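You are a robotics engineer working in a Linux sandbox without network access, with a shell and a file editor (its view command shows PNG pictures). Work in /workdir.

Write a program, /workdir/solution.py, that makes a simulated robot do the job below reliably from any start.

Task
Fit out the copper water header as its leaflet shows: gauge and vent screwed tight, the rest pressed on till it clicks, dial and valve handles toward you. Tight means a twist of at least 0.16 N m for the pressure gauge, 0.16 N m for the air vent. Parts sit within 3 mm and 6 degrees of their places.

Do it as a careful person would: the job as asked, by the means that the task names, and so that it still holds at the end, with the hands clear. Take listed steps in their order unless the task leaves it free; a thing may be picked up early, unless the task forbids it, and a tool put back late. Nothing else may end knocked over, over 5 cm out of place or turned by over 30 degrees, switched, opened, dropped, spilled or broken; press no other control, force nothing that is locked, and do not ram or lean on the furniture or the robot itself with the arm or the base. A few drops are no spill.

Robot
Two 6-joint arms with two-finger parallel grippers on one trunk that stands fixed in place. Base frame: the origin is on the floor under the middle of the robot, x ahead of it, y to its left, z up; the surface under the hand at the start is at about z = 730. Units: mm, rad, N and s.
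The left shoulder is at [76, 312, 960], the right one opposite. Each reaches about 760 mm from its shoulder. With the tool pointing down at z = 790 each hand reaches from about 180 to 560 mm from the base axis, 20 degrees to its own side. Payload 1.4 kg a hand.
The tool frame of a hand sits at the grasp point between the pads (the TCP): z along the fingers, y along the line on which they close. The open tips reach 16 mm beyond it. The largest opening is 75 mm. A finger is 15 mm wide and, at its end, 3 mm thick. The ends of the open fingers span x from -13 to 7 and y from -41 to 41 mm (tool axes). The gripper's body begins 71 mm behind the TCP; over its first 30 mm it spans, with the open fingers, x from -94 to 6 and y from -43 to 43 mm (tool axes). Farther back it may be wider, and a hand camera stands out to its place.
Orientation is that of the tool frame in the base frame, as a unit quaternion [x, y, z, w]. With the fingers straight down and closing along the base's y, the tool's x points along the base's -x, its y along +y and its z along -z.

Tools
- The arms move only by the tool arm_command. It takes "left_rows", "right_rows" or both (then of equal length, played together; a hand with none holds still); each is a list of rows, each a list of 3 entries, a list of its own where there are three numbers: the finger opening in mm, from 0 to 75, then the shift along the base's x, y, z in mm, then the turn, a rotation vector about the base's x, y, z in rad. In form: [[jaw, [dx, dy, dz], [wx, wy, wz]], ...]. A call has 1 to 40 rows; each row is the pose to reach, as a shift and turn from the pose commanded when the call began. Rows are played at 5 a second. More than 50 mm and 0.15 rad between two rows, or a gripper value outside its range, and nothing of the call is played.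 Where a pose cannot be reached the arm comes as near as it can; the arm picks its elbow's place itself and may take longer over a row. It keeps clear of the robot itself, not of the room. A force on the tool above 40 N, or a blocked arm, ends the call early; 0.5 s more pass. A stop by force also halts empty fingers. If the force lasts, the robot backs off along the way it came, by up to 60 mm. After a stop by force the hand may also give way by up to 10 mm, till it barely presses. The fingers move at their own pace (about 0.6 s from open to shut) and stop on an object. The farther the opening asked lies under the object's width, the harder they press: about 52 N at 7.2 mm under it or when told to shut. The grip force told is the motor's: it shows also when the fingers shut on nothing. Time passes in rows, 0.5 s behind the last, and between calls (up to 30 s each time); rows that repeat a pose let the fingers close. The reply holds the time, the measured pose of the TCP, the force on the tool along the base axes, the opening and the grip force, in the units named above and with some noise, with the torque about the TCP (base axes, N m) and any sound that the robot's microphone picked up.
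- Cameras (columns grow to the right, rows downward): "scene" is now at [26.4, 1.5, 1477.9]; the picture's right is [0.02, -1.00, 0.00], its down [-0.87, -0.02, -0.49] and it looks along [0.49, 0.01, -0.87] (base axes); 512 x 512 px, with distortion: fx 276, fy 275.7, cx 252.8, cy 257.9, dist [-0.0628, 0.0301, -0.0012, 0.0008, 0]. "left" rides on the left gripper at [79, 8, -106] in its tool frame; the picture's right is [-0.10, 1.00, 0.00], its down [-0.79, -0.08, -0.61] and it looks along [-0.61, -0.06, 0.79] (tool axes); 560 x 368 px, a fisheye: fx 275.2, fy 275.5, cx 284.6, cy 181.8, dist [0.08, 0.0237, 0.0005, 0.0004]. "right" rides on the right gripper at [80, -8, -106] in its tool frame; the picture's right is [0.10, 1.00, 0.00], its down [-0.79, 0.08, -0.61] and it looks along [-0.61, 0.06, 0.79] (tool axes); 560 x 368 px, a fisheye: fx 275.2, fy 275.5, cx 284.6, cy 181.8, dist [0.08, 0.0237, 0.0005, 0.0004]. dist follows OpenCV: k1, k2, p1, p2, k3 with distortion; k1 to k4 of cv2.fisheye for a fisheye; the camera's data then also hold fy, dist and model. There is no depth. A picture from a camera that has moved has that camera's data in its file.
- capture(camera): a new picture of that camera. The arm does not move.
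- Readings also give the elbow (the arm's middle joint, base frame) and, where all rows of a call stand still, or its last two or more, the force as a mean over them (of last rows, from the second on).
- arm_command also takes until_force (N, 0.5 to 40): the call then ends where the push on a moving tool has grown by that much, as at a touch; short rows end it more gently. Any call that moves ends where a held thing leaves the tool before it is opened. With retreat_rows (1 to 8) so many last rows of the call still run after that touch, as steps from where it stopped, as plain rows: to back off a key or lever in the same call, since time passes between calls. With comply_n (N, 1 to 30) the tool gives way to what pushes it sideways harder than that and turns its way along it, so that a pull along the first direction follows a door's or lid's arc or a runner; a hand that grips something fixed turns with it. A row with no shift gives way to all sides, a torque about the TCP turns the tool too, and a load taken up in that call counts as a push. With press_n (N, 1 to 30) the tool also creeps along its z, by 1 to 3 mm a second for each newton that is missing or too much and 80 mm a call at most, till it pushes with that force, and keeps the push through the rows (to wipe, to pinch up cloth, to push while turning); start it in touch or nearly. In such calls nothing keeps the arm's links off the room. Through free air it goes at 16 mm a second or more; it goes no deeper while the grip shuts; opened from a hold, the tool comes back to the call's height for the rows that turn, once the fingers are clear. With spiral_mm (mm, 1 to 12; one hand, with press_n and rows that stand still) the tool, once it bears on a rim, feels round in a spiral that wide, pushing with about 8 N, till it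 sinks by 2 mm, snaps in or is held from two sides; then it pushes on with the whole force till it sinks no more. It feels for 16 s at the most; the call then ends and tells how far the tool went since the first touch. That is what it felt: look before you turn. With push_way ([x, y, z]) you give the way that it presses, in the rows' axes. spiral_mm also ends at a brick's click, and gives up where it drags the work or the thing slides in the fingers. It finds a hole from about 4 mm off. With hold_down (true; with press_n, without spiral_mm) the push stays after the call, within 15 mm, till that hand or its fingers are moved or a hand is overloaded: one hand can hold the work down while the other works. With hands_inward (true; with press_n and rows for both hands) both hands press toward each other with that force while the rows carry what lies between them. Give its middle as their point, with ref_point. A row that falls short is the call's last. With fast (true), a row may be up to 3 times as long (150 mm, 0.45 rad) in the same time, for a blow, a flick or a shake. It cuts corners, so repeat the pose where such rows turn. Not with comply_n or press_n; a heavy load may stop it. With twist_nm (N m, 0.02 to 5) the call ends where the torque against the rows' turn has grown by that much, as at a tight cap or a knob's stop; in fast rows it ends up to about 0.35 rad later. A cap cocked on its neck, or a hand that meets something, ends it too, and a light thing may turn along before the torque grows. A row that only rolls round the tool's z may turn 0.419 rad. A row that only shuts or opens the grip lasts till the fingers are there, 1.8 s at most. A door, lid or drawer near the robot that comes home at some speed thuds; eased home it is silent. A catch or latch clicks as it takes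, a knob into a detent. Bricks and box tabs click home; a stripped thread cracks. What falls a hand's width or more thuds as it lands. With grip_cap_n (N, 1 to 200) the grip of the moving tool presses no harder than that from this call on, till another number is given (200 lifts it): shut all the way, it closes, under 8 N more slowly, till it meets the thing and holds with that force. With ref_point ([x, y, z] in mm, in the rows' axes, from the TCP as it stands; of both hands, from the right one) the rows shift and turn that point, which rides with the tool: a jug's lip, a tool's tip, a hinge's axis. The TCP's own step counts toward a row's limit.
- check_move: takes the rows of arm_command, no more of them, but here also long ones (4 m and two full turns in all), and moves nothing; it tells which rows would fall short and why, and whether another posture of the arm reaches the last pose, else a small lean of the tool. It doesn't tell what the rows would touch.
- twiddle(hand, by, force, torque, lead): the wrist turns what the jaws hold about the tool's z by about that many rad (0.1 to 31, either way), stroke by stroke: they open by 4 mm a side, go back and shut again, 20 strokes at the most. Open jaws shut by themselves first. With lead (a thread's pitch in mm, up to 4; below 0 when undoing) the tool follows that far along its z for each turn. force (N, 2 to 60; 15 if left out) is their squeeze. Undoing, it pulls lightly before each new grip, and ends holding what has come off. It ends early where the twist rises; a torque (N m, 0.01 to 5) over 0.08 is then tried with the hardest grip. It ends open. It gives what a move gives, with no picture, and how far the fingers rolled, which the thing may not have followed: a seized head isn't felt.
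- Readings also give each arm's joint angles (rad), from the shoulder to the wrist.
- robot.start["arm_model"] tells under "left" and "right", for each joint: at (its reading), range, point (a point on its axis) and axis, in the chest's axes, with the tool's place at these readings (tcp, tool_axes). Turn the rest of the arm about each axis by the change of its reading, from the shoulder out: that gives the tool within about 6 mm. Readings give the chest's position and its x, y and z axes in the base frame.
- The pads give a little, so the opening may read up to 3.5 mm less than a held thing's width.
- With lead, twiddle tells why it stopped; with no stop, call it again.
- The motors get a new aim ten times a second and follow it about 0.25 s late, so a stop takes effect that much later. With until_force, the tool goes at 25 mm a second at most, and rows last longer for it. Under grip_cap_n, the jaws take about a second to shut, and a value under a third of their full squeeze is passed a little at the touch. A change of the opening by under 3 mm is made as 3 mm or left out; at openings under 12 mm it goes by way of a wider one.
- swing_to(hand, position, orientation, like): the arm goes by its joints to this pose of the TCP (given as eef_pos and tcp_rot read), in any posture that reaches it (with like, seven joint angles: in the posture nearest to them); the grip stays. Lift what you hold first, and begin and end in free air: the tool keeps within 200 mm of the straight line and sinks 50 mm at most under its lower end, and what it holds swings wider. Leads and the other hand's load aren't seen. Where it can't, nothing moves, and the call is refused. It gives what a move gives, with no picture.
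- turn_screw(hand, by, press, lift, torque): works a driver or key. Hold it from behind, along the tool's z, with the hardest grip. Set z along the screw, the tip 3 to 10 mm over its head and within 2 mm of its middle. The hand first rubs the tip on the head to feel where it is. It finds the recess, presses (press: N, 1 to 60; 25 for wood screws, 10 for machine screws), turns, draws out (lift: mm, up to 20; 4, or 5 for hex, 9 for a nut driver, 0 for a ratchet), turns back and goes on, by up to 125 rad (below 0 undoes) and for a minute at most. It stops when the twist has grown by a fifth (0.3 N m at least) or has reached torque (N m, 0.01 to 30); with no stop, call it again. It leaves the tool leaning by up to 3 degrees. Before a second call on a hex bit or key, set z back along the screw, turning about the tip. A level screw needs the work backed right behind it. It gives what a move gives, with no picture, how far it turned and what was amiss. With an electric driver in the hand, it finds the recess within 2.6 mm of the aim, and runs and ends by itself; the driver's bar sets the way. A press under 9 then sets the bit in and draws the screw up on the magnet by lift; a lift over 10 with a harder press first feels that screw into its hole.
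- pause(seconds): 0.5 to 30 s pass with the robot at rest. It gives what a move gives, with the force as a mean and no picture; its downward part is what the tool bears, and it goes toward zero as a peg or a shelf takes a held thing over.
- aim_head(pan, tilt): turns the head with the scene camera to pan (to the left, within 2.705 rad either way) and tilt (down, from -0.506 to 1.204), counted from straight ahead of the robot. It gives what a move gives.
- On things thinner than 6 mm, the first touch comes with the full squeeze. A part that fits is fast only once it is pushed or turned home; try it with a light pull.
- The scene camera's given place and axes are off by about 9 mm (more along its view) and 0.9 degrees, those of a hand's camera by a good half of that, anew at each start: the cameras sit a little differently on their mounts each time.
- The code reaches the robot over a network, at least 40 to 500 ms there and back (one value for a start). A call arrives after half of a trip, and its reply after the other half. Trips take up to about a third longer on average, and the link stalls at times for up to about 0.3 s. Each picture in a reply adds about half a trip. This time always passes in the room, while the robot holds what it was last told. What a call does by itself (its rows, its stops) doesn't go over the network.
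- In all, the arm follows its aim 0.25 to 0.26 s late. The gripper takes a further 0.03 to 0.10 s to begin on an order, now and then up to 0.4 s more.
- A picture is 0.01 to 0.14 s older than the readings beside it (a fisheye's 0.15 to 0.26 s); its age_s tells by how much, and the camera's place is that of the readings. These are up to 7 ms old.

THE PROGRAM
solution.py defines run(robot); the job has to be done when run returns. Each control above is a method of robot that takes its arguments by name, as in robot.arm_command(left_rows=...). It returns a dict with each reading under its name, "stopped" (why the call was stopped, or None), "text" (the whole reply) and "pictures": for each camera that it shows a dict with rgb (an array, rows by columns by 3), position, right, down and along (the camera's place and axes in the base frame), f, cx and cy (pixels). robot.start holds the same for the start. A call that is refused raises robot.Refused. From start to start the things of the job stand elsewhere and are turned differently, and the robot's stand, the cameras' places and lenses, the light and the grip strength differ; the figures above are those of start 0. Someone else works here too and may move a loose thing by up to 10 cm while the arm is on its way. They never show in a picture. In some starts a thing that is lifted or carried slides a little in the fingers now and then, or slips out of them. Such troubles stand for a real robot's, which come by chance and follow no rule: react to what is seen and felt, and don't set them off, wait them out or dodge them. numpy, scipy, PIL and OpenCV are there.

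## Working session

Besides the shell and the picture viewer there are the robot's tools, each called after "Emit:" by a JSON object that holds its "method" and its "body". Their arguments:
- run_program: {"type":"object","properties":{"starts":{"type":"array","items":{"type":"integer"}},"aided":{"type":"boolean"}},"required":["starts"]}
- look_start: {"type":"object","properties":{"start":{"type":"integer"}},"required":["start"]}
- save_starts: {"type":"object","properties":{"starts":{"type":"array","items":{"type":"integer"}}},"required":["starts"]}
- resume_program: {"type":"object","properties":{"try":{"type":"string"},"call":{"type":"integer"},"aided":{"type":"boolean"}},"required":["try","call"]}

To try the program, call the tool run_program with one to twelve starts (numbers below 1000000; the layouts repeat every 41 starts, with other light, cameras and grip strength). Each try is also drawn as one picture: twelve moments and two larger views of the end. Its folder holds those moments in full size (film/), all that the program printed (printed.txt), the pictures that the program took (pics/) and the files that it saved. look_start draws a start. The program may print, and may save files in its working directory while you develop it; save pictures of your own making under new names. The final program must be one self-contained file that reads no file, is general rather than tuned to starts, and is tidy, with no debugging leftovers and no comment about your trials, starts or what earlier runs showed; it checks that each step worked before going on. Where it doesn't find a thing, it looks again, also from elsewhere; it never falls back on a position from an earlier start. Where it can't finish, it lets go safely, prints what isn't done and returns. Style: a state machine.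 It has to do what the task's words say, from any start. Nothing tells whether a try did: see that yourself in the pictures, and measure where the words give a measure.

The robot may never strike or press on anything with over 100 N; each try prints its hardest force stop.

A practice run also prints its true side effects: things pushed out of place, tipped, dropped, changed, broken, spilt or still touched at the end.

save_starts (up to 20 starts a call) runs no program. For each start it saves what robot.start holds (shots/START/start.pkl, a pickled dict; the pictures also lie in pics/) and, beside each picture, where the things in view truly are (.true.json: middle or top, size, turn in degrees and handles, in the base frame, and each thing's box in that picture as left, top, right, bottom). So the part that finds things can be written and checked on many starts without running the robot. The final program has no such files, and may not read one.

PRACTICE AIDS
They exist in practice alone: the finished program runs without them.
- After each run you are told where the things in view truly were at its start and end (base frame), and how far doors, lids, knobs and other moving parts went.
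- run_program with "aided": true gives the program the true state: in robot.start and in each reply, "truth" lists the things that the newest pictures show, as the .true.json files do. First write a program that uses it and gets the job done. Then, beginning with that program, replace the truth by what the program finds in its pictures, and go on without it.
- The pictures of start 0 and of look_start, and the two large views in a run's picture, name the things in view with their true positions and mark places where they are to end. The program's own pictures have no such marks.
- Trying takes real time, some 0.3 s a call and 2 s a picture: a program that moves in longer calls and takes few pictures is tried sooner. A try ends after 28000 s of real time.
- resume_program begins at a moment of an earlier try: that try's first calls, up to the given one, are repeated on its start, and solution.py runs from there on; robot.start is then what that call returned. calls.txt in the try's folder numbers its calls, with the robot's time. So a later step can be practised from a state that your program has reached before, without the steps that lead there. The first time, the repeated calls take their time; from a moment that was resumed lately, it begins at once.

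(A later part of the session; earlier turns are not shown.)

```bash
cd /workdir && cat dev.py xrig.py aid.py e1.py collect.py boot.py feas.py
```

```text
"""dev loader: executes the src files into this namespace"""
import glob as _g, pickle, time, sys, os, json
for _f in sorted(_g.glob(''+os.environ.get('SRC','/workdir/src')+'/*.py')): exec(compile(open(_f).read(),_f,'exec'))
np.set_printoptions(precision=2,suppress=True,linewidth=170)
def qof(r,h): return np.delete(np.array(r[h+'_joint angles']),2)
def Tof(r,h): return pose(r[h+'_eef_pos'],Rotation.from_quat(r[h+'_tcp_rot']).as_matrix())
def load(run):
    return pickle.load(open(_g.glob(f'/workdir/runs/{run}*')[0]+'/log.pkl','rb'))
def start_truth(s):
    T={}
    for c in ['scene','left','right']:
        for t in json.load(open(f'/workdir/shots/{s%41}/pics/000_{c}.true.json'))['things']: T[(t['name'],tuple(t['centre']))]=t
    return list(T.values())
def header_from_truth(tr):
    d={t['name']:np.array(t['centre']) for t in tr}
    u=unit(d['orange pipe']-d['blue pipe']); T=pose([*d['blue pipe'][:2],730])@spin(EZ,heading(u))
    return T@pose([95,-285,0])
from dev import *
MOUNT={h:pose([79.5,8*s,-106],Rotation.from_matrix(np.array([[-0.096*s,-0.787,-0.609],[0.9953,-0.076*s,-0.059*s],[0,-0.612,0.791]])).as_matrix()) for h,s in SIGN.items()}
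PARK={h:np.array([-1.65*s*s,-0.1,1.75,1.3,np.pi/2,0])*[1,1,1,1,1,1] for h,s in SIGN.items()}
class X:
    def __init__(s,robot): s.robot=robot; s.r=robot.start; s.log=[]; s.jaw={h:min(75,s.r[h+'_grip_width']) for h in SIGN}; s.pics=[]; s.room=Room([])
    def T(s,h): return Tof(s.r,h)
    def q(s,h): return inverse(h,s.T(h))[0]
    def call(s,name,**k):
        r=getattr(s.robot,name)(**k)
        if 'time_s' in r: s.r=r
        s.log.append((name,k,{a:b for a,b in r.items() if a!='pictures'})); return r
    def extra(s,r): return {k:(v[:70] if k=='stopped' else v) for k,v in r.items() if not k.startswith(('left_','right_','chest','head','truth','pictures','text','time_s','stopped (','stopped in','stops so')) and 'joints allow' not in k and v is not None}
    def rows(s,h,Ts):
        T0=s.T(h); return [[float(s.jaw[h]),(T[:3,3]-T0[:3,3]).tolist(),rotvec_of(T[:3,:3]@T0[:3,:3].T).tolist()] for T in Ts]
    def play(s,h,Ts,**kw):
        Ts=list(Ts)
        while Ts:
            T0=s.T(h); n=min(len(Ts),40)
            big=[i for i in range(n) if np.linalg.norm(rotvec_of(Ts[i][:3,:3]@T0[:3,:3].T))>2.6]
            if big: n=big[0]
            r=s.call('arm_command',**{h+'_rows':s.rows(h,Ts[:n])},**kw); Ts=Ts[n:]
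            if r['stopped']: break
        return r
    def path(s,h,q1,load=None,margin=22):
        P=plan_path(h,s.room,s.q(h),q1,s.jaw[h],load,margin)
        if P is None: return None
        qs=np.vstack([between(h,a,b,36) for a,b in zip([s.q(h)]+P[:-1],P)]+[P[-1]]*2)
        r=s.play(h,forward(h,qs))
        if s.extra(r): s.show(h,'path',forward(h,q1))
        return r
    def goto(s,h,T,**kw):
        q,ok=inverse(h,T)
        if ok<0: print('unreachable',ok,q); return None
        r=s.path(h,q,**kw)
        if r is None: print('no path')
        return r
    def line(s,h,T,step=30,hold=1,tag='line',**kw):
        T0=s.T(h); d=T[:3,3]-T0[:3,3]; w=rotvec_of(T[:3,:3]@T0[:3,:3].T)
        n=int(max(np.linalg.norm(d)/step,np.linalg.norm(w)/0.13))+1
        r=s.play(h,[pose(T0[:3,3]+d*f,turn(w*f)@T0[:3,:3]) for f in list(np.arange(1,n+1)/n)+[1]*hold],**kw)
        if tag: s.show(h,tag,T)
        return r
    def show(s,h,tag,T=None):
        r=s.r; M=s.T(h)
        print(len(s.log),tag,h[0],M[:3,3].round(1),'' if T is None else f'err {(M-T)[:3,3].round(1)} {(rotvec_of(M[:3,:3]@T[:3,:3].T)/DEG).round(1)}','F',r[h+'_force'],'M',r[h+'_moment'],'w',r[h+'_grip_width'],r[h+'_grasp_force'],s.extra(r) or '')
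    def grip(s,h,jaw,tag='grip',**kw):
        s.jaw[h]=jaw; r=s.call('arm_command',**{h+'_rows':[[jaw,[0,0,0],[0,0,0]]]*2},**kw)
        if tag: s.show(h,tag)
        return r
    def cap(s,c,tag=''):
        r=s.call('capture',camera=c); p=dict(r['pictures'][c]); p.update(cam=c,tag=tag,truth=r.get('truth'),state={k:v for k,v in s.r.items() if k not in('pictures','text','truth')}); s.pics.append(p); return p
    def save(s): pickle.dump(dict(pics=s.pics,log=s.log,start=s.robot.start),open('log.pkl','wb'))
    def setup(s):
        """aided: park, look, build the room"""
        s.H=H=header_from_truth(s.robot.start['truth'])
        s.room=Room([(HEADER,H),(TIMBER,H),(OTHER_KIT,H),(Shape([box((150,500),(-400,400),(0,265),PAPER)]),H)])
        for h in SIGN: s.path(h,PARK[h])
        s.call('aim_head',pan=float(heading(H[:3,3])),tilt=0.95)
        s.truth=s.cap('scene','survey')['truth']
        L=[t for t in s.truth if t['name']=='leaflet']
        s.things=[(HEADER,H),(TIMBER,H),(OTHER_KIT,H)]
        s.things+=[(LEAFLET,pose([*t['centre'][:2],730])@spin(EZ,(t['yaw']+90)*DEG)) for t in L] or [(Shape([box((150,500),(-400,400),(0,265),PAPER)]),H)]
        s.things+=[(pipe_shape(RED),H@pose([x,285,6])) for x in(-95,-45,5,55)]
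        s.room=Room(s.things)
"""throw-away aided harness for mechanics experiments"""
from boot import *
MS=pickle.load(open('/workdir/fing.pkl','rb'))[1]
PAD=np.array([[7.4,15.5],[-3.9,15.5],[-12,3],[-19,-8],[7.4,-8]])
def grasp(psi,beta,low,inset=8.):
    """tool in the part's frame: the finger's lowest point at height low, the axis inset mm within the tip"""
    R=tool_axes(psi,beta); p=np.stack([PAD[:,0],0*PAD[:,0],PAD[:,1]],1); p=apply(R,p)
    a=np.array([np.cos(psi),np.sin(psi),0]); tip=p[:2]@a
    mid=tip.mean()+(-np.sign(beta))*min(abs(beta)/(45*DEG),1)*(inset-4)
    return pose(-mid*a+EZ*(low-p[:,2].min()))@R
class A(X):
    def __init__(s,robot,st):
        X.__init__(s,robot); s.M={h:MS[h,st] for h in SIGN}; s.dq={h:np.zeros(6) for h in SIGN}; s.st=st; s.G=None
        s.H=H=header_from_truth(start_truth(st))
        s.things=[(HEADER,H),(TIMBER,H),(OTHER_KIT,H),(Shape([box((150,500),(-400,400),(0,265),PAPER)]),H)]
        s.parts={}
        if os.path.exists(f'/workdir/state{st}.pkl') and robot.start['time_s']>1: s.parts,s.dq,s.G=pickle.load(open(f'/workdir/state{st}.pkl','rb'))
        else:
            for t in start_truth(st):
                if is_part(t): s.parts[t['name']+('2' if t['name'] in s.parts else '')]=part_poses(t)[0]
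        s.mkroom()
    def keep(s): pickle.dump((s.parts,s.dq,s.G),open(f'/workdir/state{s.st}.pkl','wb')); s.save(); print('KEEP at call',len(s.log))
    def shape(s,n): return shape_of(n.rstrip('2'))
    def mkroom(s,*but): s.room=Room(s.things+[(s.shape(n),T) for n,T in s.parts.items() if n not in but])
    def true(s,h): return forward(h,s.q(h)+s.dq[h])
    def aim(s,h,T): return forward(h,inverse(h,T)[0]-s.dq[h])
    def go(s,h,T,**k): return s.goto(h,s.aim(h,T),**k)
    def to(s,h,T,**k): return s.line(h,s.aim(h,T),**k)
    def see(s,h,tag='',held=None,wide=False,but=()):
        p=s.cap(h,tag); C=s.true(h)@s.M[h]; tcp=s.true(h)[:3,3]; sh=hsv_shares(p['rgb'])
        scene=[(HEADER,s.H)]+[(s.shape(n),T) for n,T in s.parts.items() if n!=held and n not in but]
        v=View(p,sh,C); coarse_camera(v,scene,tcp,(4,4,4,3*DEG,3*DEG,3*DEG) if wide else (2,2,2,1*DEG,1*DEG,1*DEG),120,6)
        v=RawView(p,None,v.camera); n=len(scene)
        occ=[(s.shape(held),v.camera@inv(s.M[h])@inv(s.G))] if held else []
        M,I=refine([v],scene+occ,range(n),tcp,stiffness(3,1.5*DEG),(4,3,2,2,1.5)); v.camera=inv(M)@v.camera; v.shares=None
        T=v.camera@inv(s.M[h]); old=s.true(h); s.dq[h]=inverse(h,T)[0]-s.q(h); p['C']=v.camera
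        msg=f'see {len(s.pics)-1} {tag} corr {(T-old)[:3,3].round(1)} dq {(s.dq[h]/DEG).round(1)}'
        s.v,s.sh=v,sh
        if held:
            P=s.fit(held,T@inv(s.G),False,scene); s.G=inv(P)@T; s.parts[held]=P
            msg+=f' | held foot {apply(inv(s.H),P[:3,3]).round(1)} axis {(P[:3,2][:2]/DEG).round(1)} x {heading(P[:3,0])/DEG:.0f}'+s.truth_of(held)
        p['scene']=dict(s.parts); print(msg); return v
    def truth_of(s,n):
        c=apply(s.parts[n],s.shape(n).centre); t=[t for t in s.pics[-1]['truth'] if t['name']==n.rstrip('2')]
        if not t: return ' not in truth'
        t=min(t,key=lambda t:np.linalg.norm(t['centre']-c)); return f" TRUTH {apply(inv(s.H),t['centre']).round(0)} yaw {t['yaw']} tilt {t['tilt']}"
    def fit(s,n,P,coarse=True,scene=(),sp=(2,2,2,3*DEG,3*DEG,3*DEG)):
        sh=s.shape(n); c=apply(P,sh.centre); v=View(s.pics[-1],s.sh,s.v.camera); sp=np.array(sp)
        if coarse:
            def sc(Q,k): return v.match(sh,pose(Q[:,:3]+c)@pose(R=turn(Q[:,3:]))@pose(-c)@P,3,[3,2,2,1,1][k])-3*((Q/sp)**2).sum(1)
            b,_=climb(sc,sp,100,5); P=nudge(b[:3],b[3:],c)@P
        M,I=refine([s.v],[(sh,P)]+list(scene),[0],c,stiffness(1.5,3*DEG),(4,3,2,2,1.5)); return M@P
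    def locate(s,h,n):
        """resolve the lying part's flip and refine it"""
        P=s.parts[n]; sh=s.shape(n); mid=np.array([0,0,32 if 'valve' in n else 36 if 'vent' in n else 37.5])
        t=[t for t in start_truth(s.st) if t['name']==n.rstrip('2')][0]; c=np.array(t['centre']); C=[]
        for a in np.arange(0,360,6)*DEG:
            for ro in ((69,-69) if 'valve' in n else (0,180) if 'gauge' in n else (0,30)):
                T=spin(EZ,a)@spin(EY,np.pi/2)@spin(EZ,ro*DEG); C.append(pose(c)@T@pose(-mid-[5*('valve' in n),0,0]))
        C=np.array(C); v=View(s.pics[-1],s.sh,s.v.camera); m=v.match(sh,C,2,1); s.parts[n]=s.fit(n,C[np.argmax(m)],True,sp=(1,1,.3,.5*DEG,.5*DEG,3*DEG))
        print('locate',n,s.parts[n][:3,3].round(1),s.parts[n][:3,2].round(2),s.parts[n][:3,0].round(2))
    def look(s,h,p,dist=110):
        for tilt in(0,15,30):
            T=pose(p)@tool_axes(heading(p-shoulder(h)),tilt*DEG)@pose([-dist*.55,0,-dist*.8]); q,ok=inverse(h,T)
            if ok>.05 and s.room.clearance(h,q,75)>10: return s.go(h,T)
        print('no look')
    def choose(s,h,n,poses,psis,betas,low,opening,inset=8.,roll=0):
        """the grasp with the most room at all the poses"""
        s.mkroom(n); ps,be=grid(psis,betas); G=np.array([grasp(a,b,low,inset) for a,b in zip(ps,be)]); sc=np.full(len(G),9.)
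        for P in poses:
            T=P@G; q,ok=inverse(h,T); ok=np.minimum(ok,inverse(h,pose([0,0,30])@T)[1]); k=ok>.03; cl=np.full(len(G),-9.); cl[k]=s.room.clearance(h,q[k],opening)
            sc=np.minimum(sc,np.minimum(ok*10,(cl-1)))
        i=np.argmax(sc-.3*np.abs(be)); print('choose',n,'psi %.0f beta %.0f score %.1f'%(ps[i]/DEG,be[i]/DEG,sc[i])); return G[i],sc[i]
    def pick(s,h,n,G,opening,**k):
        s.mkroom(); s.jaw[h]=opening; T=s.parts[n]@G; s.go(h,T@pose([0,0,-45])); s.see(h,'pre',but=[n]); s.parts[n]=s.fit(n,s.parts[n],sp=(1,1,.3,.5*DEG,.5*DEG,2*DEG)); T=s.parts[n]@G
        s.to(h,T@pose([0,0,-15]),hold=3,tag=None); s.see(h,'near'); s.to(h,T,hold=2,step=10); s.grip(h,0.,**k); s.G=G; s.mkroom(n)
        s.to(h,pose([0,0,25])@s.true(h),hold=3,step=10,tag='lift'); s.see(h,'lifted',n)
    def load(s,n):
        p=s.shape(n).surface(9)[0]; return apply(inv(s.G),p),np.full(len(p),1.)
    def carry(s,h,n,P,up=25,tries=2):
        s.go(h,pose([0,0,up])@P@s.G,load=s.load(n)); s.see(h,'above',n,True)
        for k in range(tries): s.to(h,pose([0,0,4])@P@s.G,hold=3,step=10,tag=None); s.see(h,'servo',n)
    def cmd(s,h,rows,tag='',**k):
        r=s.call('arm_command',**{h+'_rows':[[float(s.jaw[h]),list(map(float,d)),list(map(float,w))] for d,w in rows]},**k); s.show(h,tag+str(k)); return r
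    def release(s,h,opening,back=35):
        s.grip(h,opening,tag='open'); s.to(h,s.true(h)@pose([0,0,-back]),hold=3,step=12,tag='back'); s.mkroom()
Z3=np.zeros(3)
def choose2(x,h,n,goal,psis,betas,low,opening,inset=8.,yaws=np.arange(0,360,15)*DEG):
    x.mkroom(n); ps,be=grid(psis,betas); G=np.array([grasp(a,b,low,inset) for a,b in zip(ps,be)])
    def sc(T):
        q,ok=inverse(h,T); ok=np.minimum(ok,inverse(h,pose([0,0,30])@T)[1]); k=ok>.03; cl=np.full(len(T),-9.)
        if k.any(): cl[k]=x.room.clearance(h,q[k],opening)
        return np.minimum(ok*10,cl)
    a=sc(x.parts[n]@G); k=np.flatnonzero(a>0); print('pickable',len(k),a.max()); B=np.array([sc(goal@spin(EZ,y)@G[k]) for y in yaws])
    S=np.minimum(a[k],B)+.2*B-2*np.abs(be[k]); j,i=np.unravel_index(np.argmax(S),S.shape)
    print('choose',n,'psi %.0f beta %.0f yaw %.0f'%(ps[k[i]]/DEG,be[k[i]]/DEG,yaws[j]/DEG),a[k[i]],B[j,i]); return G[k[i]],goal@spin(EZ,yaws[j])
def about(x,h,P,angle,sink=0,**k):
    T0=x.true(h); n=int(abs(angle)/.1)+1; R0=x.T(h)
    Ts=[x.aim(h,nudge([0,0,-sink*f],EZ*angle*f,P[:3,3])@T0) for f in np.arange(1,n+1)/n]
    r=x.play(h,Ts+Ts[-1:],**k); x.show(h,'about %.0f'%(angle/DEG),Ts[-1]); return r
from aid import *
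def run(robot):
  x=A(robot,30); H=x.H; h='right'
  try:
    x.path('left',PARK['left'])
    lying=[m for m in x.parts if any(k in m for k in('valve','vent','gauge'))]
    x.look(h,np.array([330,-170,740.]),150); x.see(h,'survey',wide=True,but=lying)
    for m in('orange valve','air vent','pressure gauge','white valve','blue valve'): x.locate(h,m)
    n='air vent'
    G,goal=choose2(x,h,n,H@pose([0,-190,SOCKET_TOP]),np.arange(0,360,15)*DEG,np.array([38,45,52,-52,-58])*DEG,45,45)
    x.pick(h,n,G,50)
    x.carry(h,n,goal,tries=1)
    x.keep()
    x.cmd(h,[(-EZ*k*2,Z3) for k in range(1,12)],'down',until_force=6); x.see(h,'touch',n)
    about(x,h,goal,-40*DEG,2); x.see(h,'turned',n)
    x.release(h,50); x.see(h,'after'); print(x.truth_of(n))
    x.keep()
  finally: x.save()
from xrig import *
def run(robot,N=14):
    x=X(robot); x.setup(); H=x.H
    rng=np.random.default_rng(int(robot.start['pictures']['scene']['f']*100))
    parts=[t for t in x.truth if any(k in t['name'] for k in('valve','cap','gauge','vent'))]
    print(len(parts),[t['name'] for t in x.truth if 'leaf' in t['name']])
    x.room=Room(x.things+[(Shape([Cone(0,t['foot_top_z'][1]-725,40,40,0)]),pose([*t['centre'][:2],730])) for t in parts])
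    targets=[np.array(t['centre']) for t in parts]*2+[apply(H,[0,y,70]) for y in(-190,-125,-75,-25,25,75,125,190)]+[apply(H,[-20,285,70])]*2+[apply(H,[0,-275,40])]
    for h in SIGN:
        n=0
        for it in range(3000):
            t=targets[rng.integers(len(targets))]
            az=heading(t-shoulder(h))+rng.normal()*0.5
            T=pose(t)@tool_axes(az,rng.uniform(-10,55)*DEG,rng.normal()*0.8)@pose([rng.normal()*15-15,rng.normal()*15,-rng.choice([35,50,70,100,140,180])])
            q,ok=inverse(h,T); jaw=float(rng.choice([75,60,45,26,16]))
            if ok<0.05 or x.room.clearance(h,q,75)<16: continue
            x.jaw[h]=75.
            P=plan_path(h,x.room,x.q(h),q,75)
            if P is None: continue
            x.jaw[h]=jaw
            qs=np.vstack([between(h,a,b,36) for a,b in zip([x.q(h)]+P[:-1],P)]+[P[-1]]*3)
            r=x.play(h,forward(h,qs))
            if x.extra(r): x.show(h,'path',T)
            x.cap(h); n+=1
            if n==N//2: x.cap('scene')
            if n>=N: break
        x.jaw[h]=75.; x.path(h,PARK[h])
    x.save()
from xrig import *
from PIL import Image,ImageDraw
def hsv_shares(rgb):
    f=cv2.GaussianBlur(rgb,(0,0),0.7).astype(np.float32)/255
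    hsv=cv2.cvtColor(f,cv2.COLOR_RGB2HSV);h,s,v=hsv[...,0],hsv[...,1],hsv[...,2]
    wood=(h>20)&(h<55)&(s>.15)&(s<.65)&(v>.35)
    m=np.median(f[wood],0) if wood.sum()>3000 else np.array([.7,.6,.42])
    g=np.array([.70,.60,.42])/m; f=np.clip(f*(g/g.mean()*g.mean()**.5).astype(np.float32),0,1)
    hsv=cv2.cvtColor(f,cv2.COLOR_RGB2HSV);h,s,v=hsv[...,0],hsv[...,1],hsv[...,2]
    S=np.zeros(rgb.shape[:2]+(MATERIALS,),np.float32)
    cu=(h>12)&(h<32)&(s>.52)&(v>.15); S[...,COPPER]=S[...,ORANGE]=cu
    S[...,BRASS]=(h>=35)&(h<55)&(s>.74)&(v>.25)
    S[...,RED]=((h<=12)|(h>340))&(s>.5)&(v>.15); S[...,BLUE]=(h>195)&(h<245)&(s>.45)&(v>.2)
    dark=(v<.3)&(s<.45)|(v<.12); S[...,BLACK]=dark*.7; S[...,BORE]=(v<.3)*.7;S[...,ROBOT]=dark*.3
    S[...,WHITE]=S[...,PAPER]=S[...,DIAL]=(s<.2)&(v>.45)
    S[...,WOOD]=wood
    return cv2.GaussianBlur(S,(0,0),0.6)
def raw_edges(self,scene,moving,reach):
    points,pixels,normals,labels=self.contour(scene,moving)
    st=np.arange(-reach-2,reach+2.01,.25); line=pixels[:,None]+normals[:,None]*st[:,None]
    tang=normals[:,::-1]*[1,-1]
    if not len(points): return points,normals,np.zeros(0),np.zeros(0)
    c=sum(cv2.remap(self.rgb,*(line+tang[:,None]*k).astype(np.float32).transpose(2,0,1).copy(),cv2.INTER_CUBIC,borderMode=cv2.BORDER_REPLICATE) for k in(-.7,0,.7))/3
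    n=len(st); d=c[:,n//2+6:n//2+11].mean(1)-c[:,n//2-10:n//2-5].mean(1); mag=np.linalg.norm(d,axis=1)
    pr=(c*unit(d)[:,None]).sum(-1); g=(pr[:,6:]-pr[:,:-6])[:,5:-5]; s2=st[8:-8]
    b=np.clip(np.argmax(g*np.exp(-.5*(s2/(1.5*reach))**2),1),1,len(s2)-2); r=np.arange(len(b))
    a0,a1,a2=g[r,b-1],g[r,b],g[r,b+1]; den=a0-2*a1+a2
    off=s2[b]+.25*np.clip(.5*(a0-a2)/np.where(den<-1e-6,den,-1e9),-1,1)
    thick=(labels[:,1]==labels[:,2])&(labels[:,3]==labels[:,4])
    w=np.clip((a1-8)/25,0,1)*(b>1)*(b<len(s2)-2)*thick
    if self.shares is not None: w=w*(lookup(self.shares,line[:,::4],ROBOT).max(1)<.5)
    return points,normals,off,w
class RawView(View):
    def __init__(s,p,shares,camera): super().__init__(p,shares,camera); s.rgb=p['rgb'].astype(np.float32)
    edges=raw_edges
COL=dict(red=RED,blue=BLUE,white=WHITE,orange=ORANGE)
def shape_of(n):
    w=n.split()
    return valve_shape(COL[w[0]]) if w[1]=='valve' else pipe_shape(COL[w[0]]) if w[1]=='pipe' else dict(cap=cap_shape,vent=vent_shape,gauge=gauge_shape)[w[1]]()
def is_part(t): return t['name'].split()[-1] in('valve','pipe','cap','vent','gauge')
def part_poses(t):
    """the poses that fit a truth entry (yaw = heading of its local x)"""
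    k=t['name'].split()[-1]; c=np.array(t['centre']); sz=np.array(t['size'])
    mid=[0,-5,32] if k=='valve' else [0,0,sz[2]/2]
    Fix=spin(EZ,-np.pi/2)   # my x (handle, dial) = its -y
    out=[]
    if t['tilt']==0: Rs=[spin(EZ,t['yaw']*DEG)]
    else:
        Rs=[]; zr=t['foot_top_z'][1]-t['foot_top_z'][0]
        ro=np.arange(0,360,1.)*DEG; R=spin(EY,t['tilt']*DEG)@spin(EZ,ro)
        ext=np.abs(R[:,2,:3])@sz; e=np.abs(ext-zr)
        for i in range(360):
            if e[i]<1.6 and e[i]<=e[i-1] and e[i]<e[(i+1)%360]: Rs.append(spin(EZ,t['yaw']*DEG-heading(R[i,:3,0]))@R[i])
    return [pose(c)@R@pose(-np.array(mid))@Fix for R in Rs]
def overlay(rgb,view,scene,s=2,moving=None,col=(0,255,0)):
    im=cv2.resize(rgb,None,fx=s,fy=s,interpolation=cv2.INTER_CUBIC)
    px=view.contour(scene,moving if moving is not None else range(len(scene)))[1]
    q=np.rint((px+.5)*s-.5).astype(int); im[q[:,1],q[:,0]]=col; im[q[:,1],q[:,0]+1]=col
    return im
def montage(ims,cols,name='a',rot=True):
    ims=[i[::-1,::-1] if rot and i.shape[0]!=i.shape[1] else i for i in ims]
    w=max(i.shape[1] for i in ims);h=max(i.shape[0] for i in ims);M=np.zeros((h*((len(ims)+cols-1)//cols),w*cols,3),np.uint8)
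    for k,i in enumerate(ims): M[k//cols*h:k//cols*h+i.shape[0],k%cols*w:k%cols*w+i.shape[1]]=i
    Image.fromarray(M).save(f'/workdir/v/{name}.png')
def coarse_camera(v,scene,centre,sp=(4,4,4,3*DEG,3*DEG,3*DEG),count=200,rounds=7):
    C0=v.camera; sp=np.array(sp)
    def sc(P,k):
        M=pose(P[:,:3]+centre)@pose(R=turn(P[:,3:]))@pose(-centre); Mi=inv(M)
        return sum(v.match(sh,Mi@T,7,[6,4,3,2,2,1,1,1][k]) for sh,T in scene)-8*((P/sp)**2).sum(1)
    b,val=climb(sc,sp,count,rounds); v.camera=nudge(b[:3],b[3:],centre)@C0
    return val
from boot import *
PL=dict(gauge=190,red=125,blue=75,white=-25,orange=-75,vent=-190)
def spots(H,room,n=5):
    x,y=grid(np.arange(-200,-70,20),np.arange(-240,241,20));P=apply(H,np.stack([x,y,0*x+15],1))
    free=room.gaps(P,45.);d=np.stack([np.abs(np.linalg.norm((P-shoulder(s))[:,:2],axis=1)-400) for s in SIGN],1)
    c=np.where(free>0,d.min(1)+.4*d.max(1)-4*free,np.inf);out=[]
    while len(out)<n and np.isfinite(c.min()):
        p=P[c.argmin()];out.append(p-15*EZ);c[np.linalg.norm(P-p,axis=1)<75]=np.inf
    return np.array(out)
def true_pose(t,flip):
    k=t['name'].split()[-1];P=part_poses(t)
    if t['tilt']==0: return P[0]
    c=np.array(t['centre']);kd=kind_of(k)
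    if k=='valve':
        T=min(P,key=lambda T:abs(T[2,0]+.38));return T@pose([0,0,64])@spin(EX,np.pi) if flip else T
    T=P[-1]
    if t['tilt']==90:
        T=pose([*c[:2],730])@spin(EZ,heading(T[:3,2])+np.pi*flip)@kd.rests[0]
    return T
arms={s:Arm(s) for s in SIGN}
if __name__=='__main__':
 for st in eval(sys.argv[1]):
  tr=start_truth(st);H=header_from_truth(tr);fixed=[(HEADER,H),(TIMBER,H),(OTHER_KIT,H),(LEAFLET,H@pose([265,0,0]))]
  parts=[[t['name'],kind_of(t['name'].split()[-1]),true_pose(t,int(sys.argv[2]))] for t in tr if is_part(t)]
  order=['air vent','pressure gauge','stop cap','stop cap']+[c+' valve' for c in('orange','white','blue','red')]+[c+' pipe' for c in('orange','white','blue','red')];done=[];caps=[25,-125];out=[];t0=time.time()
  for n in order:
    p=[p for p in parts if p[0]==n and not any(p is d for d in done)][0];k=p[1];done.append(p)
    y=caps.pop() if k.name=='cap' else PL[n.split()[0 if k.name in('valve','pipe') else 1]]
    goal=H@pose([0,y,dict(cap=60,valve=60,pipe=103,vent=62,gauge=62)[k.name]])@spin(EZ,np.pi)
    room=Room(fixed+[(a[1].shape,a[2]) for a in parts if a is not p]);allg=np.arange(len(k.grasps))
    fin={s:hold_costs(arms[s],room,k,goal[None],allg,45,spin(EZ,circle(16)) if k.name=='gauge' else None)[0][0]+np.where(np.abs(k.leans)<(85 if k.name=='pipe' else 55)*DEG,np.abs(k.leans)**2,np.inf) for s in arms}
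    S=spots(H,room);rests=np.array([pose(s)@spin(EZ,a)@r for s in S for r in k.rests for a in (circle(16)[:1] if len(k.twins)>1 and r[2,2]>.9 else circle(16))])
    msg=n[0]+n.split()[-1][0]+':'
    for it in range(4):
        picks={s:hold_costs(arms[s],room,k,p[2][None],allg,45 if k.name=='pipe' else 30)[0][0] for s in arms}
        pl=plan_move(arms,room,k,picks,fin,rests)
        if pl is None: msg+='FAIL(%d,%d,%d)'%(sum(np.isfinite(a).sum() for a in picks.values()),sum(np.isfinite(a).sum() for a in fin.values()),len(S));break
        msg+=pl[1][0]+'%d'%(k.leans[pl[2]]/DEG)+('' if pl[3] is None else 'U' if pl[3][2,2]>.9 else '_')+('!' if it==0 and pl[0]>8 else '')
        if pl[3] is None: break
        p[2]=pl[3]
    out.append(msg);p[2]=goal
  print(st,' '.join(out),'%.0fs'%(time.time()-t0),flush=True)
```

View /workdir/start0/pics/000_scene.png

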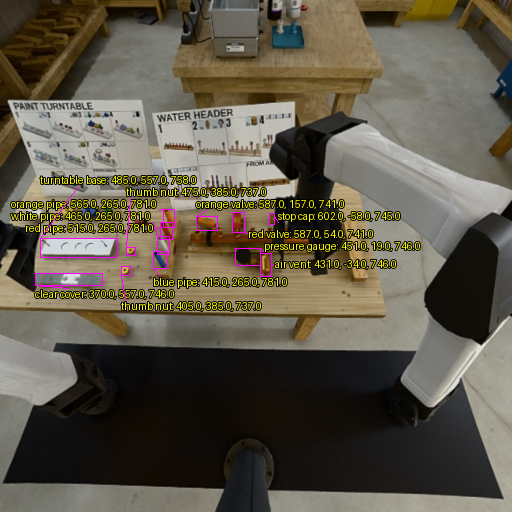

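```bash
cd /workdir && sed -n 58,118p src/g_kinematics.py; cat pm.py fing.py; ls runs runs/010_start30 runs/007_start0 v; cat shots/30/pics/000_scene.true.json | head -c 2500
```

```text
def tool_axes(azimuth, tilt, roll=0.0):
    """The fingers lean by tilt from straight down toward azimuth; with no roll the camera is underneath."""
    down = pose(R=np.diag([-1.0, 1, -1]))
    return spin(EZ, azimuth) @ spin(EY, -np.asarray(tilt)) @ down @ spin(EZ, roll)


class Arm:
    """An arm's true geometry, learnt from its camera: a Kalman filter over what the readings leave out.

    The errors are the shoulder's shift and turn, lasting joint offsets, and the joints' play."""

    LASTING = np.concatenate([[12, 12, 3], np.array([0.4, 0.6, 1.2, 0.5, 1.0, 1.2, 1.5, 1.3, 3.0]) * DEG])
    PLAY = np.array([0.16, 0.12, 0.2, 0.25, 0.2, 0.2]) * DEG

    def __init__(self, side):
        self.side = side
        self.error, self.spread = np.zeros(18), np.diag(np.concatenate([self.LASTING, self.PLAY]) ** 2)

    def _base(self, error):
        return nudge(error[:3], error[3:6], shoulder(self.side))

    def frames(self, q, error=None):
        error = self.error if error is None else error
        return links(self.side, q + error[6:12] + error[12:], self._base(error))

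    def tool(self, q):
        return self.frames(q)[-1]

    def solve(self, T):
        """The joint readings at which the tool truly has these poses, and their room to the limits."""
        return inverse(self.side, inv(self._base(self.error)) @ T, self.error[6:12] + self.error[12:])

    def moved(self, way):
        """The play is partly forgotten when the joints have gone so far."""
        keep = np.concatenate([np.ones(12), np.full(6, 0.8 * np.exp(-way / 0.4))])
        self.error = self.error * keep
        self.spread = self.spread * np.outer(keep, keep)
        self.spread[12:, 12:] += np.diag(self.PLAY ** 2 * (1 - keep[12:] ** 2))

    def slope(self, q):
        """How the tool shifts and turns with each error."""
        T = self.tool(q)
        return np.stack([difference(self.frames(q, self.error + 1e-4 * e)[-1], T, T[:3, 3]) / 1e-4
                         for e in np.eye(18)], 1)

    def doubt(self, q):
        J = self.slope(q)
        return J @ self.spread @ J.T

    def learn(self, q, seen, information):
        """Take in that the tool is at seen, with this information (which includes the former doubt)."""
        J, T = self.slope(q), self.tool(q)
        doubt = J @ self.spread @ J.T
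        gain = self.spread @ J.T @ np.linalg.inv(doubt)
        self.error = self.error + gain @ difference(seen, T, T[:3, 3])
        self.spread = self.spread - gain @ (doubt - np.linalg.inv(information)) @ gain.T


# A finger, level by level along the tool's z: its thickness, and how far back it reaches along x.
FINGER_Z = np.array([-59.2, -47.2, -39.2, -31.2, -21.2, -12.2, 2.8, 8.8, 12.8, 14.8])
import sys,pickle,glob
from PIL import Image,ImageDraw
# pm.py run cols scale [indices]   montage of the pictures in log.pkl (hand pictures turned by 180 deg)
run=glob.glob(f'/workdir/runs/{sys.argv[1]}*')[0]
P=pickle.load(open(run+'/log.pkl','rb'))['pics']
if len(sys.argv)==2:
    print([(i,p['cam'],p['tag']) for i,p in enumerate(P)]); sys.exit()
cols,s=int(sys.argv[2]),float(sys.argv[3]); crop=None; idx=[]
for a in sys.argv[4:]:
    if ',' in a: crop=tuple(map(int,a.split(',')))
    elif '-' in a[1:]: idx+=list(range(int(a.split('-')[0]),int(a.split('-')[1])+1))
    else: idx.append(int(a))
ims=[]
for i in idx or range(len(P)):
    if i>=len(P): continue
    im=Image.fromarray(P[i]['rgb'])
    if im.size==(560,368): im=im.rotate(180)
    if crop: im=im.crop(crop)
    im=im.resize((int(im.width*s),int(im.height*s)),Image.LANCZOS)
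    ImageDraw.Draw(im).text((3,3),f"{i} {P[i]['cam']} {P[i]['tag']}",fill=(255,0,255),font_size=16); ims.append(im)
w=max(i.width for i in ims);h=max(i.height for i in ims)
M=Image.new('RGB',(w*cols,h*((len(ims)+cols-1)//cols)))
for k,i in enumerate(ims): M.paste(i,(k%cols*w,k//cols*h))
M.save('/workdir/v/a.png')
# fit the finger's silhouette curves (front-outer edge, back-inner edge) and per-start mounts
from boot import *
from scipy.optimize import least_squares
Z=np.array([16,14,10,4,-3,-11,-20,-30,-38,-46,-58.])
def curves(P,w,sg):
    n=len(Z); t,xb=P[:n],P[n:2*n]; xf=P[2*n]+P[2*n+1]*Z/50
    f=np.linspace(0,n-1,4*n); I=lambda a:np.interp(f,np.arange(n),a)
    out=np.stack([I(xf),sg*(w/2+I(t)),I(Z)+P[2*n+2]],1); inn=np.stack([I(xb),sg*(w/2+0*f),I(Z)+P[2*n+2]],1)
    return out,inn
P=np.concatenate([np.interp(Z,(-58,-38,-20,-3,16),(30,27,18,8,2)),np.interp(Z,(-58,10,16),(-62,-3,0)),[5,0,0]])
data=[]
for h in SIGN:
    for s in range(44):
        st=pickle.load(open(f'shots/{s}/start.pkl','rb')); data.append(((h,s),h,st['pictures'][h]['rgb'],75.))
    for s in(0,1):
        for p in load(f'007_start{s}')['pics']:
            if p['cam']==h: data.append(((h,s),h,p['rgb'],p['state'][h+'_grip_width']))
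lens=Lens(st['pictures']['left']);keys=sorted({d[0] for d in data});M={k:MOUNT[k[0]].copy() for k in keys}
G=[cv2.GaussianBlur(np.log(d[2].astype(np.float32).mean(2)+25),(0,0),.6) for d in data]
def proj(Mk,pts): return lens.pixels(apply(inv(Mk),pts))
def allpts(P,w,Mk):
    pts=[];nr=[];tip=[]
    for sg in(1,-1):
        o,i=curves(P,w,sg)
        for c,side in((o,sg),(i,-sg)):
            px=proj(Mk,c);t=unit(np.gradient(px,axis=0));n=t[:,::-1]*[1,-1];n*=np.sign(n[:,0].mean()*side)
            pts.append(c);nr.append(n)
        c=o[0]*.5+i[0]*.5;c[0]=o[0,0];pts.append(np.tile(c,(6,1)));nr.append(np.tile([0,-1.],(6,1)))
    return np.vstack(pts),np.vstack(nr)
def meas(g,px,n,reach):
    s=np.arange(-reach-1,reach+1.01,.25);L=(px[:,None]+n[:,None]*s[:,None]).astype(np.float32)
    c=cv2.remap(g,L[...,0].copy(),L[...,1].copy(),cv2.INTER_CUBIC,borderMode=cv2.BORDER_REPLICATE);c=np.exp(c);d=(c[:,8:]-c[:,:-8])/(c[:,:-8]+40);d0=c[:,8:]-c[:,:-8];s=s[4:-4]
    b=np.argmax(d0*np.exp(-.5*(s/(1.5*reach))**2)*(c[:,:-8]<140),1);r=np.arange(len(b))
    return s[b],np.clip(d[r,b]-.25,0,.6)*(px[:,1]<275)*(b>0)*(b<len(s)-1)
if __name__=='__main__':
  for it,reach in enumerate([14,12,10,8,6,5,4,3,3,2,2,2]):
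    N=len(P)+6*len(keys);A=np.zeros((N,N));b=np.zeros(N);R=[]
    for (k,h,rgb,w),g in zip(data,G):
        pts,n=allpts(P,w,M[k]);px=proj(M[k],pts);off,wt=meas(g,px,n,reach)
        sl=np.stack([((proj(M[k],pts+.1*e)-px)*n).sum(1)/.1 for e in np.eye(3)],1);J=np.zeros((len(pts),len(P)+6))
        for j in range(len(P)): Q=P.copy();Q[j]+=1;J[:,j]=((allpts(Q,w,M[k])[0]-pts)*sl).sum(1)
        J[:,-6:]=-np.hstack([sl,np.cross(pts-M[k][:3,3],sl)]);wt=wt/(1+(off/max(reach/2.5,.7))**2)**2
        u=np.r_[np.arange(len(P)),len(P)+6*keys.index(k)+np.arange(6)];A[np.ix_(u,u)]+=(J.T*wt)@J;b[u]+=(J.T*wt)@off;R.append(np.abs(off[wt>.05]))
    E=[]
    for j,k in enumerate(keys):
        i=len(P)+6*j;S=stiffness(3,.35*DEG);e=np.r_[(M[k]-MOUNT[k[0]])[:3,3],rotvec_of(M[k][:3,:3]@MOUNT[k[0]][:3,:3].T)];A[i:i+6,i:i+6]+=S;b[i:i+6]-=S@e;E.append(e)
    A[:len(P),:len(P)]+=np.eye(len(P))*(3 if it>1 else 300);x=np.linalg.solve(A,b);P=P+x[:len(P)]
    for j,k in enumerate(keys): d=x[len(P)+6*j:][:6];M[k]=nudge(d[:3],d[3:],M[k][:3,3])@M[k]
    print(reach,np.median(np.concatenate(R)),np.mean(E,0),np.std(E,0)*[1,1,1,57,57,57],flush=True)
  print(Z,P[:len(Z)],P[len(Z):],sep='\n');pickle.dump((P,M),open('fing.pkl','wb'))
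  ims=[]
  for i in(0,3,45,48,50,67,140,200,155):
    k,h,rgb,w=data[i];im=cv2.resize((255*(rgb[120:,100:460]/255.)**.6).astype(np.uint8),None,fx=1.7,fy=1.7,interpolation=cv2.INTER_CUBIC)
    for q in (proj(M[k],allpts(P,w,M[k])[0])-[100,120]+.5)*1.7-.5: cv2.circle(im,tuple(np.rint(q).astype(int)),1,(0,255,0),-1)
    ims.append(im)
  montage(ims,3,rot=False)
runs:
002_start1
005_start0
006_start0
007_start0
007_start1
007_start21
008_start30
009_start30
010_start30

runs/007_start0:
calls.txt
film
film.png
log.pkl
pics
printed.txt
solution.py

runs/010_start30:
calls.txt
film
film.png
log.pkl
pics
printed.txt
solution.py

v:
a.png
b.png
boot0.png
boot1.png
g0.png
g1.png
{"time_s": 0.0, "things": [{"name": "red valve", "centre": [294.0, 123.0, 741.0], "size": [26.0, 36.0, 64.0], "yaw": -156.0, "tilt": 90, "foot_top_z": [723.0, 760.0], "box": [210, 265, 228, 279]}, {"name": "red pipe", "centre": [415.0, 215.0, 781.0], "size": [16.0, 16.0, 90.0], "yaw": 90.0, "tilt": 0, "foot_top_z": [736.0, 826.0]}, {"name": "blue valve", "centre": [522.0, -61.0, 741.0], "size": [26.0, 36.0, 64.0], "yaw": 4.0, "tilt": 90, "foot_top_z": [723.0, 760.0], "box": [261, 218, 277, 226]}, {"name": "blue pipe", "centre": [315.0, 215.0, 781.0], "size": [16.0, 16.0, 90.0], "yaw": 90.0, "tilt": 0, "foot_top_z": [736.0, 826.0], "box": [187, 255, 196, 267]}, {"name": "white valve", "centre": [511.0, -193.0, 741.0], "size": [26.0, 36.0, 64.0], "yaw": -126.0, "tilt": 90, "foot_top_z": [723.0, 760.0], "box": [301, 216, 305, 230]}, {"name": "white pipe", "centre": [365.0, 215.0, 781.0], "size": [16.0, 16.0, 90.0], "yaw": 90.0, "tilt": 0, "foot_top_z": [736.0, 826.0], "box": [189, 242, 198, 255]}, {"name": "orange valve", "centre": [305.0, -81.0, 741.0], "size": [26.0, 36.0, 64.0], "yaw": 72.0, "tilt": 90, "foot_top_z":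 [723.0, 760.0], "box": [269, 262, 282, 280]}, {"name": "orange pipe", "centre": [465.0, 215.0, 781.0], "size": [16.0, 16.0, 90.0], "yaw": 90.0, "tilt": 0, "foot_top_z": [736.0, 826.0]}, {"name": "stop cap", "centre": [501.0, 38.0, 745.0], "size": [26.0, 26.0, 30.0], "yaw": 157.0, "tilt": 0, "foot_top_z": [730.0, 760.0]}, {"name": "stop cap", "centre": [303.0, -293.0, 745.0], "size": [26.0, 26.0, 30.0], "yaw": -104.0, "tilt": 0, "foot_top_z": [730.0, 760.0], "box": [327, 269, 337, 278]}, {"name": "pressure gauge", "centre": [274.0, -171.0, 741.0], "size": [48.0, 22.0, 75.0], "yaw": -58.0, "tilt": 90, "foot_top_z": [730.0, 752.0], "box": [293, 270, 309, 290]}, {"name": "air vent", "centre": [327.0, -231.0, 746.0], "size": [32.0, 32.0, 72.0], "yaw": 177.0, "tilt": 90, "foot_top_z": [730.0, 762.0], "box": [310, 257, 319, 275]}, {"name": "thumb nut", "centre": [305.0, 335.0, 737.0], "size": [24.0, 24.0, 14.0], "yaw": 90.0, "tilt": 0, "foot_top_z": [730.0, 744.0], "box": [159, 265, 166, 272]}, {"name": "thumb nut", "centre": [375.0, 335.0, 737.0], "size": [24.0, 24.0, 14.0], "yaw": 90.0, "tilt": 0, "foot_top_z": [730.0, 744.0], "box": [163, 248, 170, 255]}, {"name": "red crank", "centre": [485.0, 328.0, 745.0], "size": [45.0, 20.0, 30.0], "yaw": -90.0, "tilt": 0, "foot_top_z": [730.0, 760.0], "box": [168, 224, 179, 231]}]}
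```

```bash
cd /workdir && export OMP_NUM_THREADS=1 OPENBLAS_NUM_THREADS=1; python pm.py 007_start0 3 1 "[2,3,4,5,6,10,11,12,13]"; ls -la v/a.png
```

```text
-rw-r--r-- 1 agent agent 748549 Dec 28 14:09 v/a.pngTraceback (most recent call last):
  File "/workdir/pm.py", line 10, in <module>
    if ',' in a: crop=tuple(map(int,a.split(',')))
                      ~~~~~^^^^^^^^^^^^^^^^^^^^^^^
ValueError: invalid literal for int() with base 10: '[2'
```

```bash
cd /workdir && export OMP_NUM_THREADS=1 OPENBLAS_NUM_THREADS=1; python pm.py 007_start0 3 1 2 3 4 5 6 10 11 12 13; ls -la v/a.png
```

```text
-rw-r--r-- 1 agent agent 2968680 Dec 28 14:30 v/a.png
```

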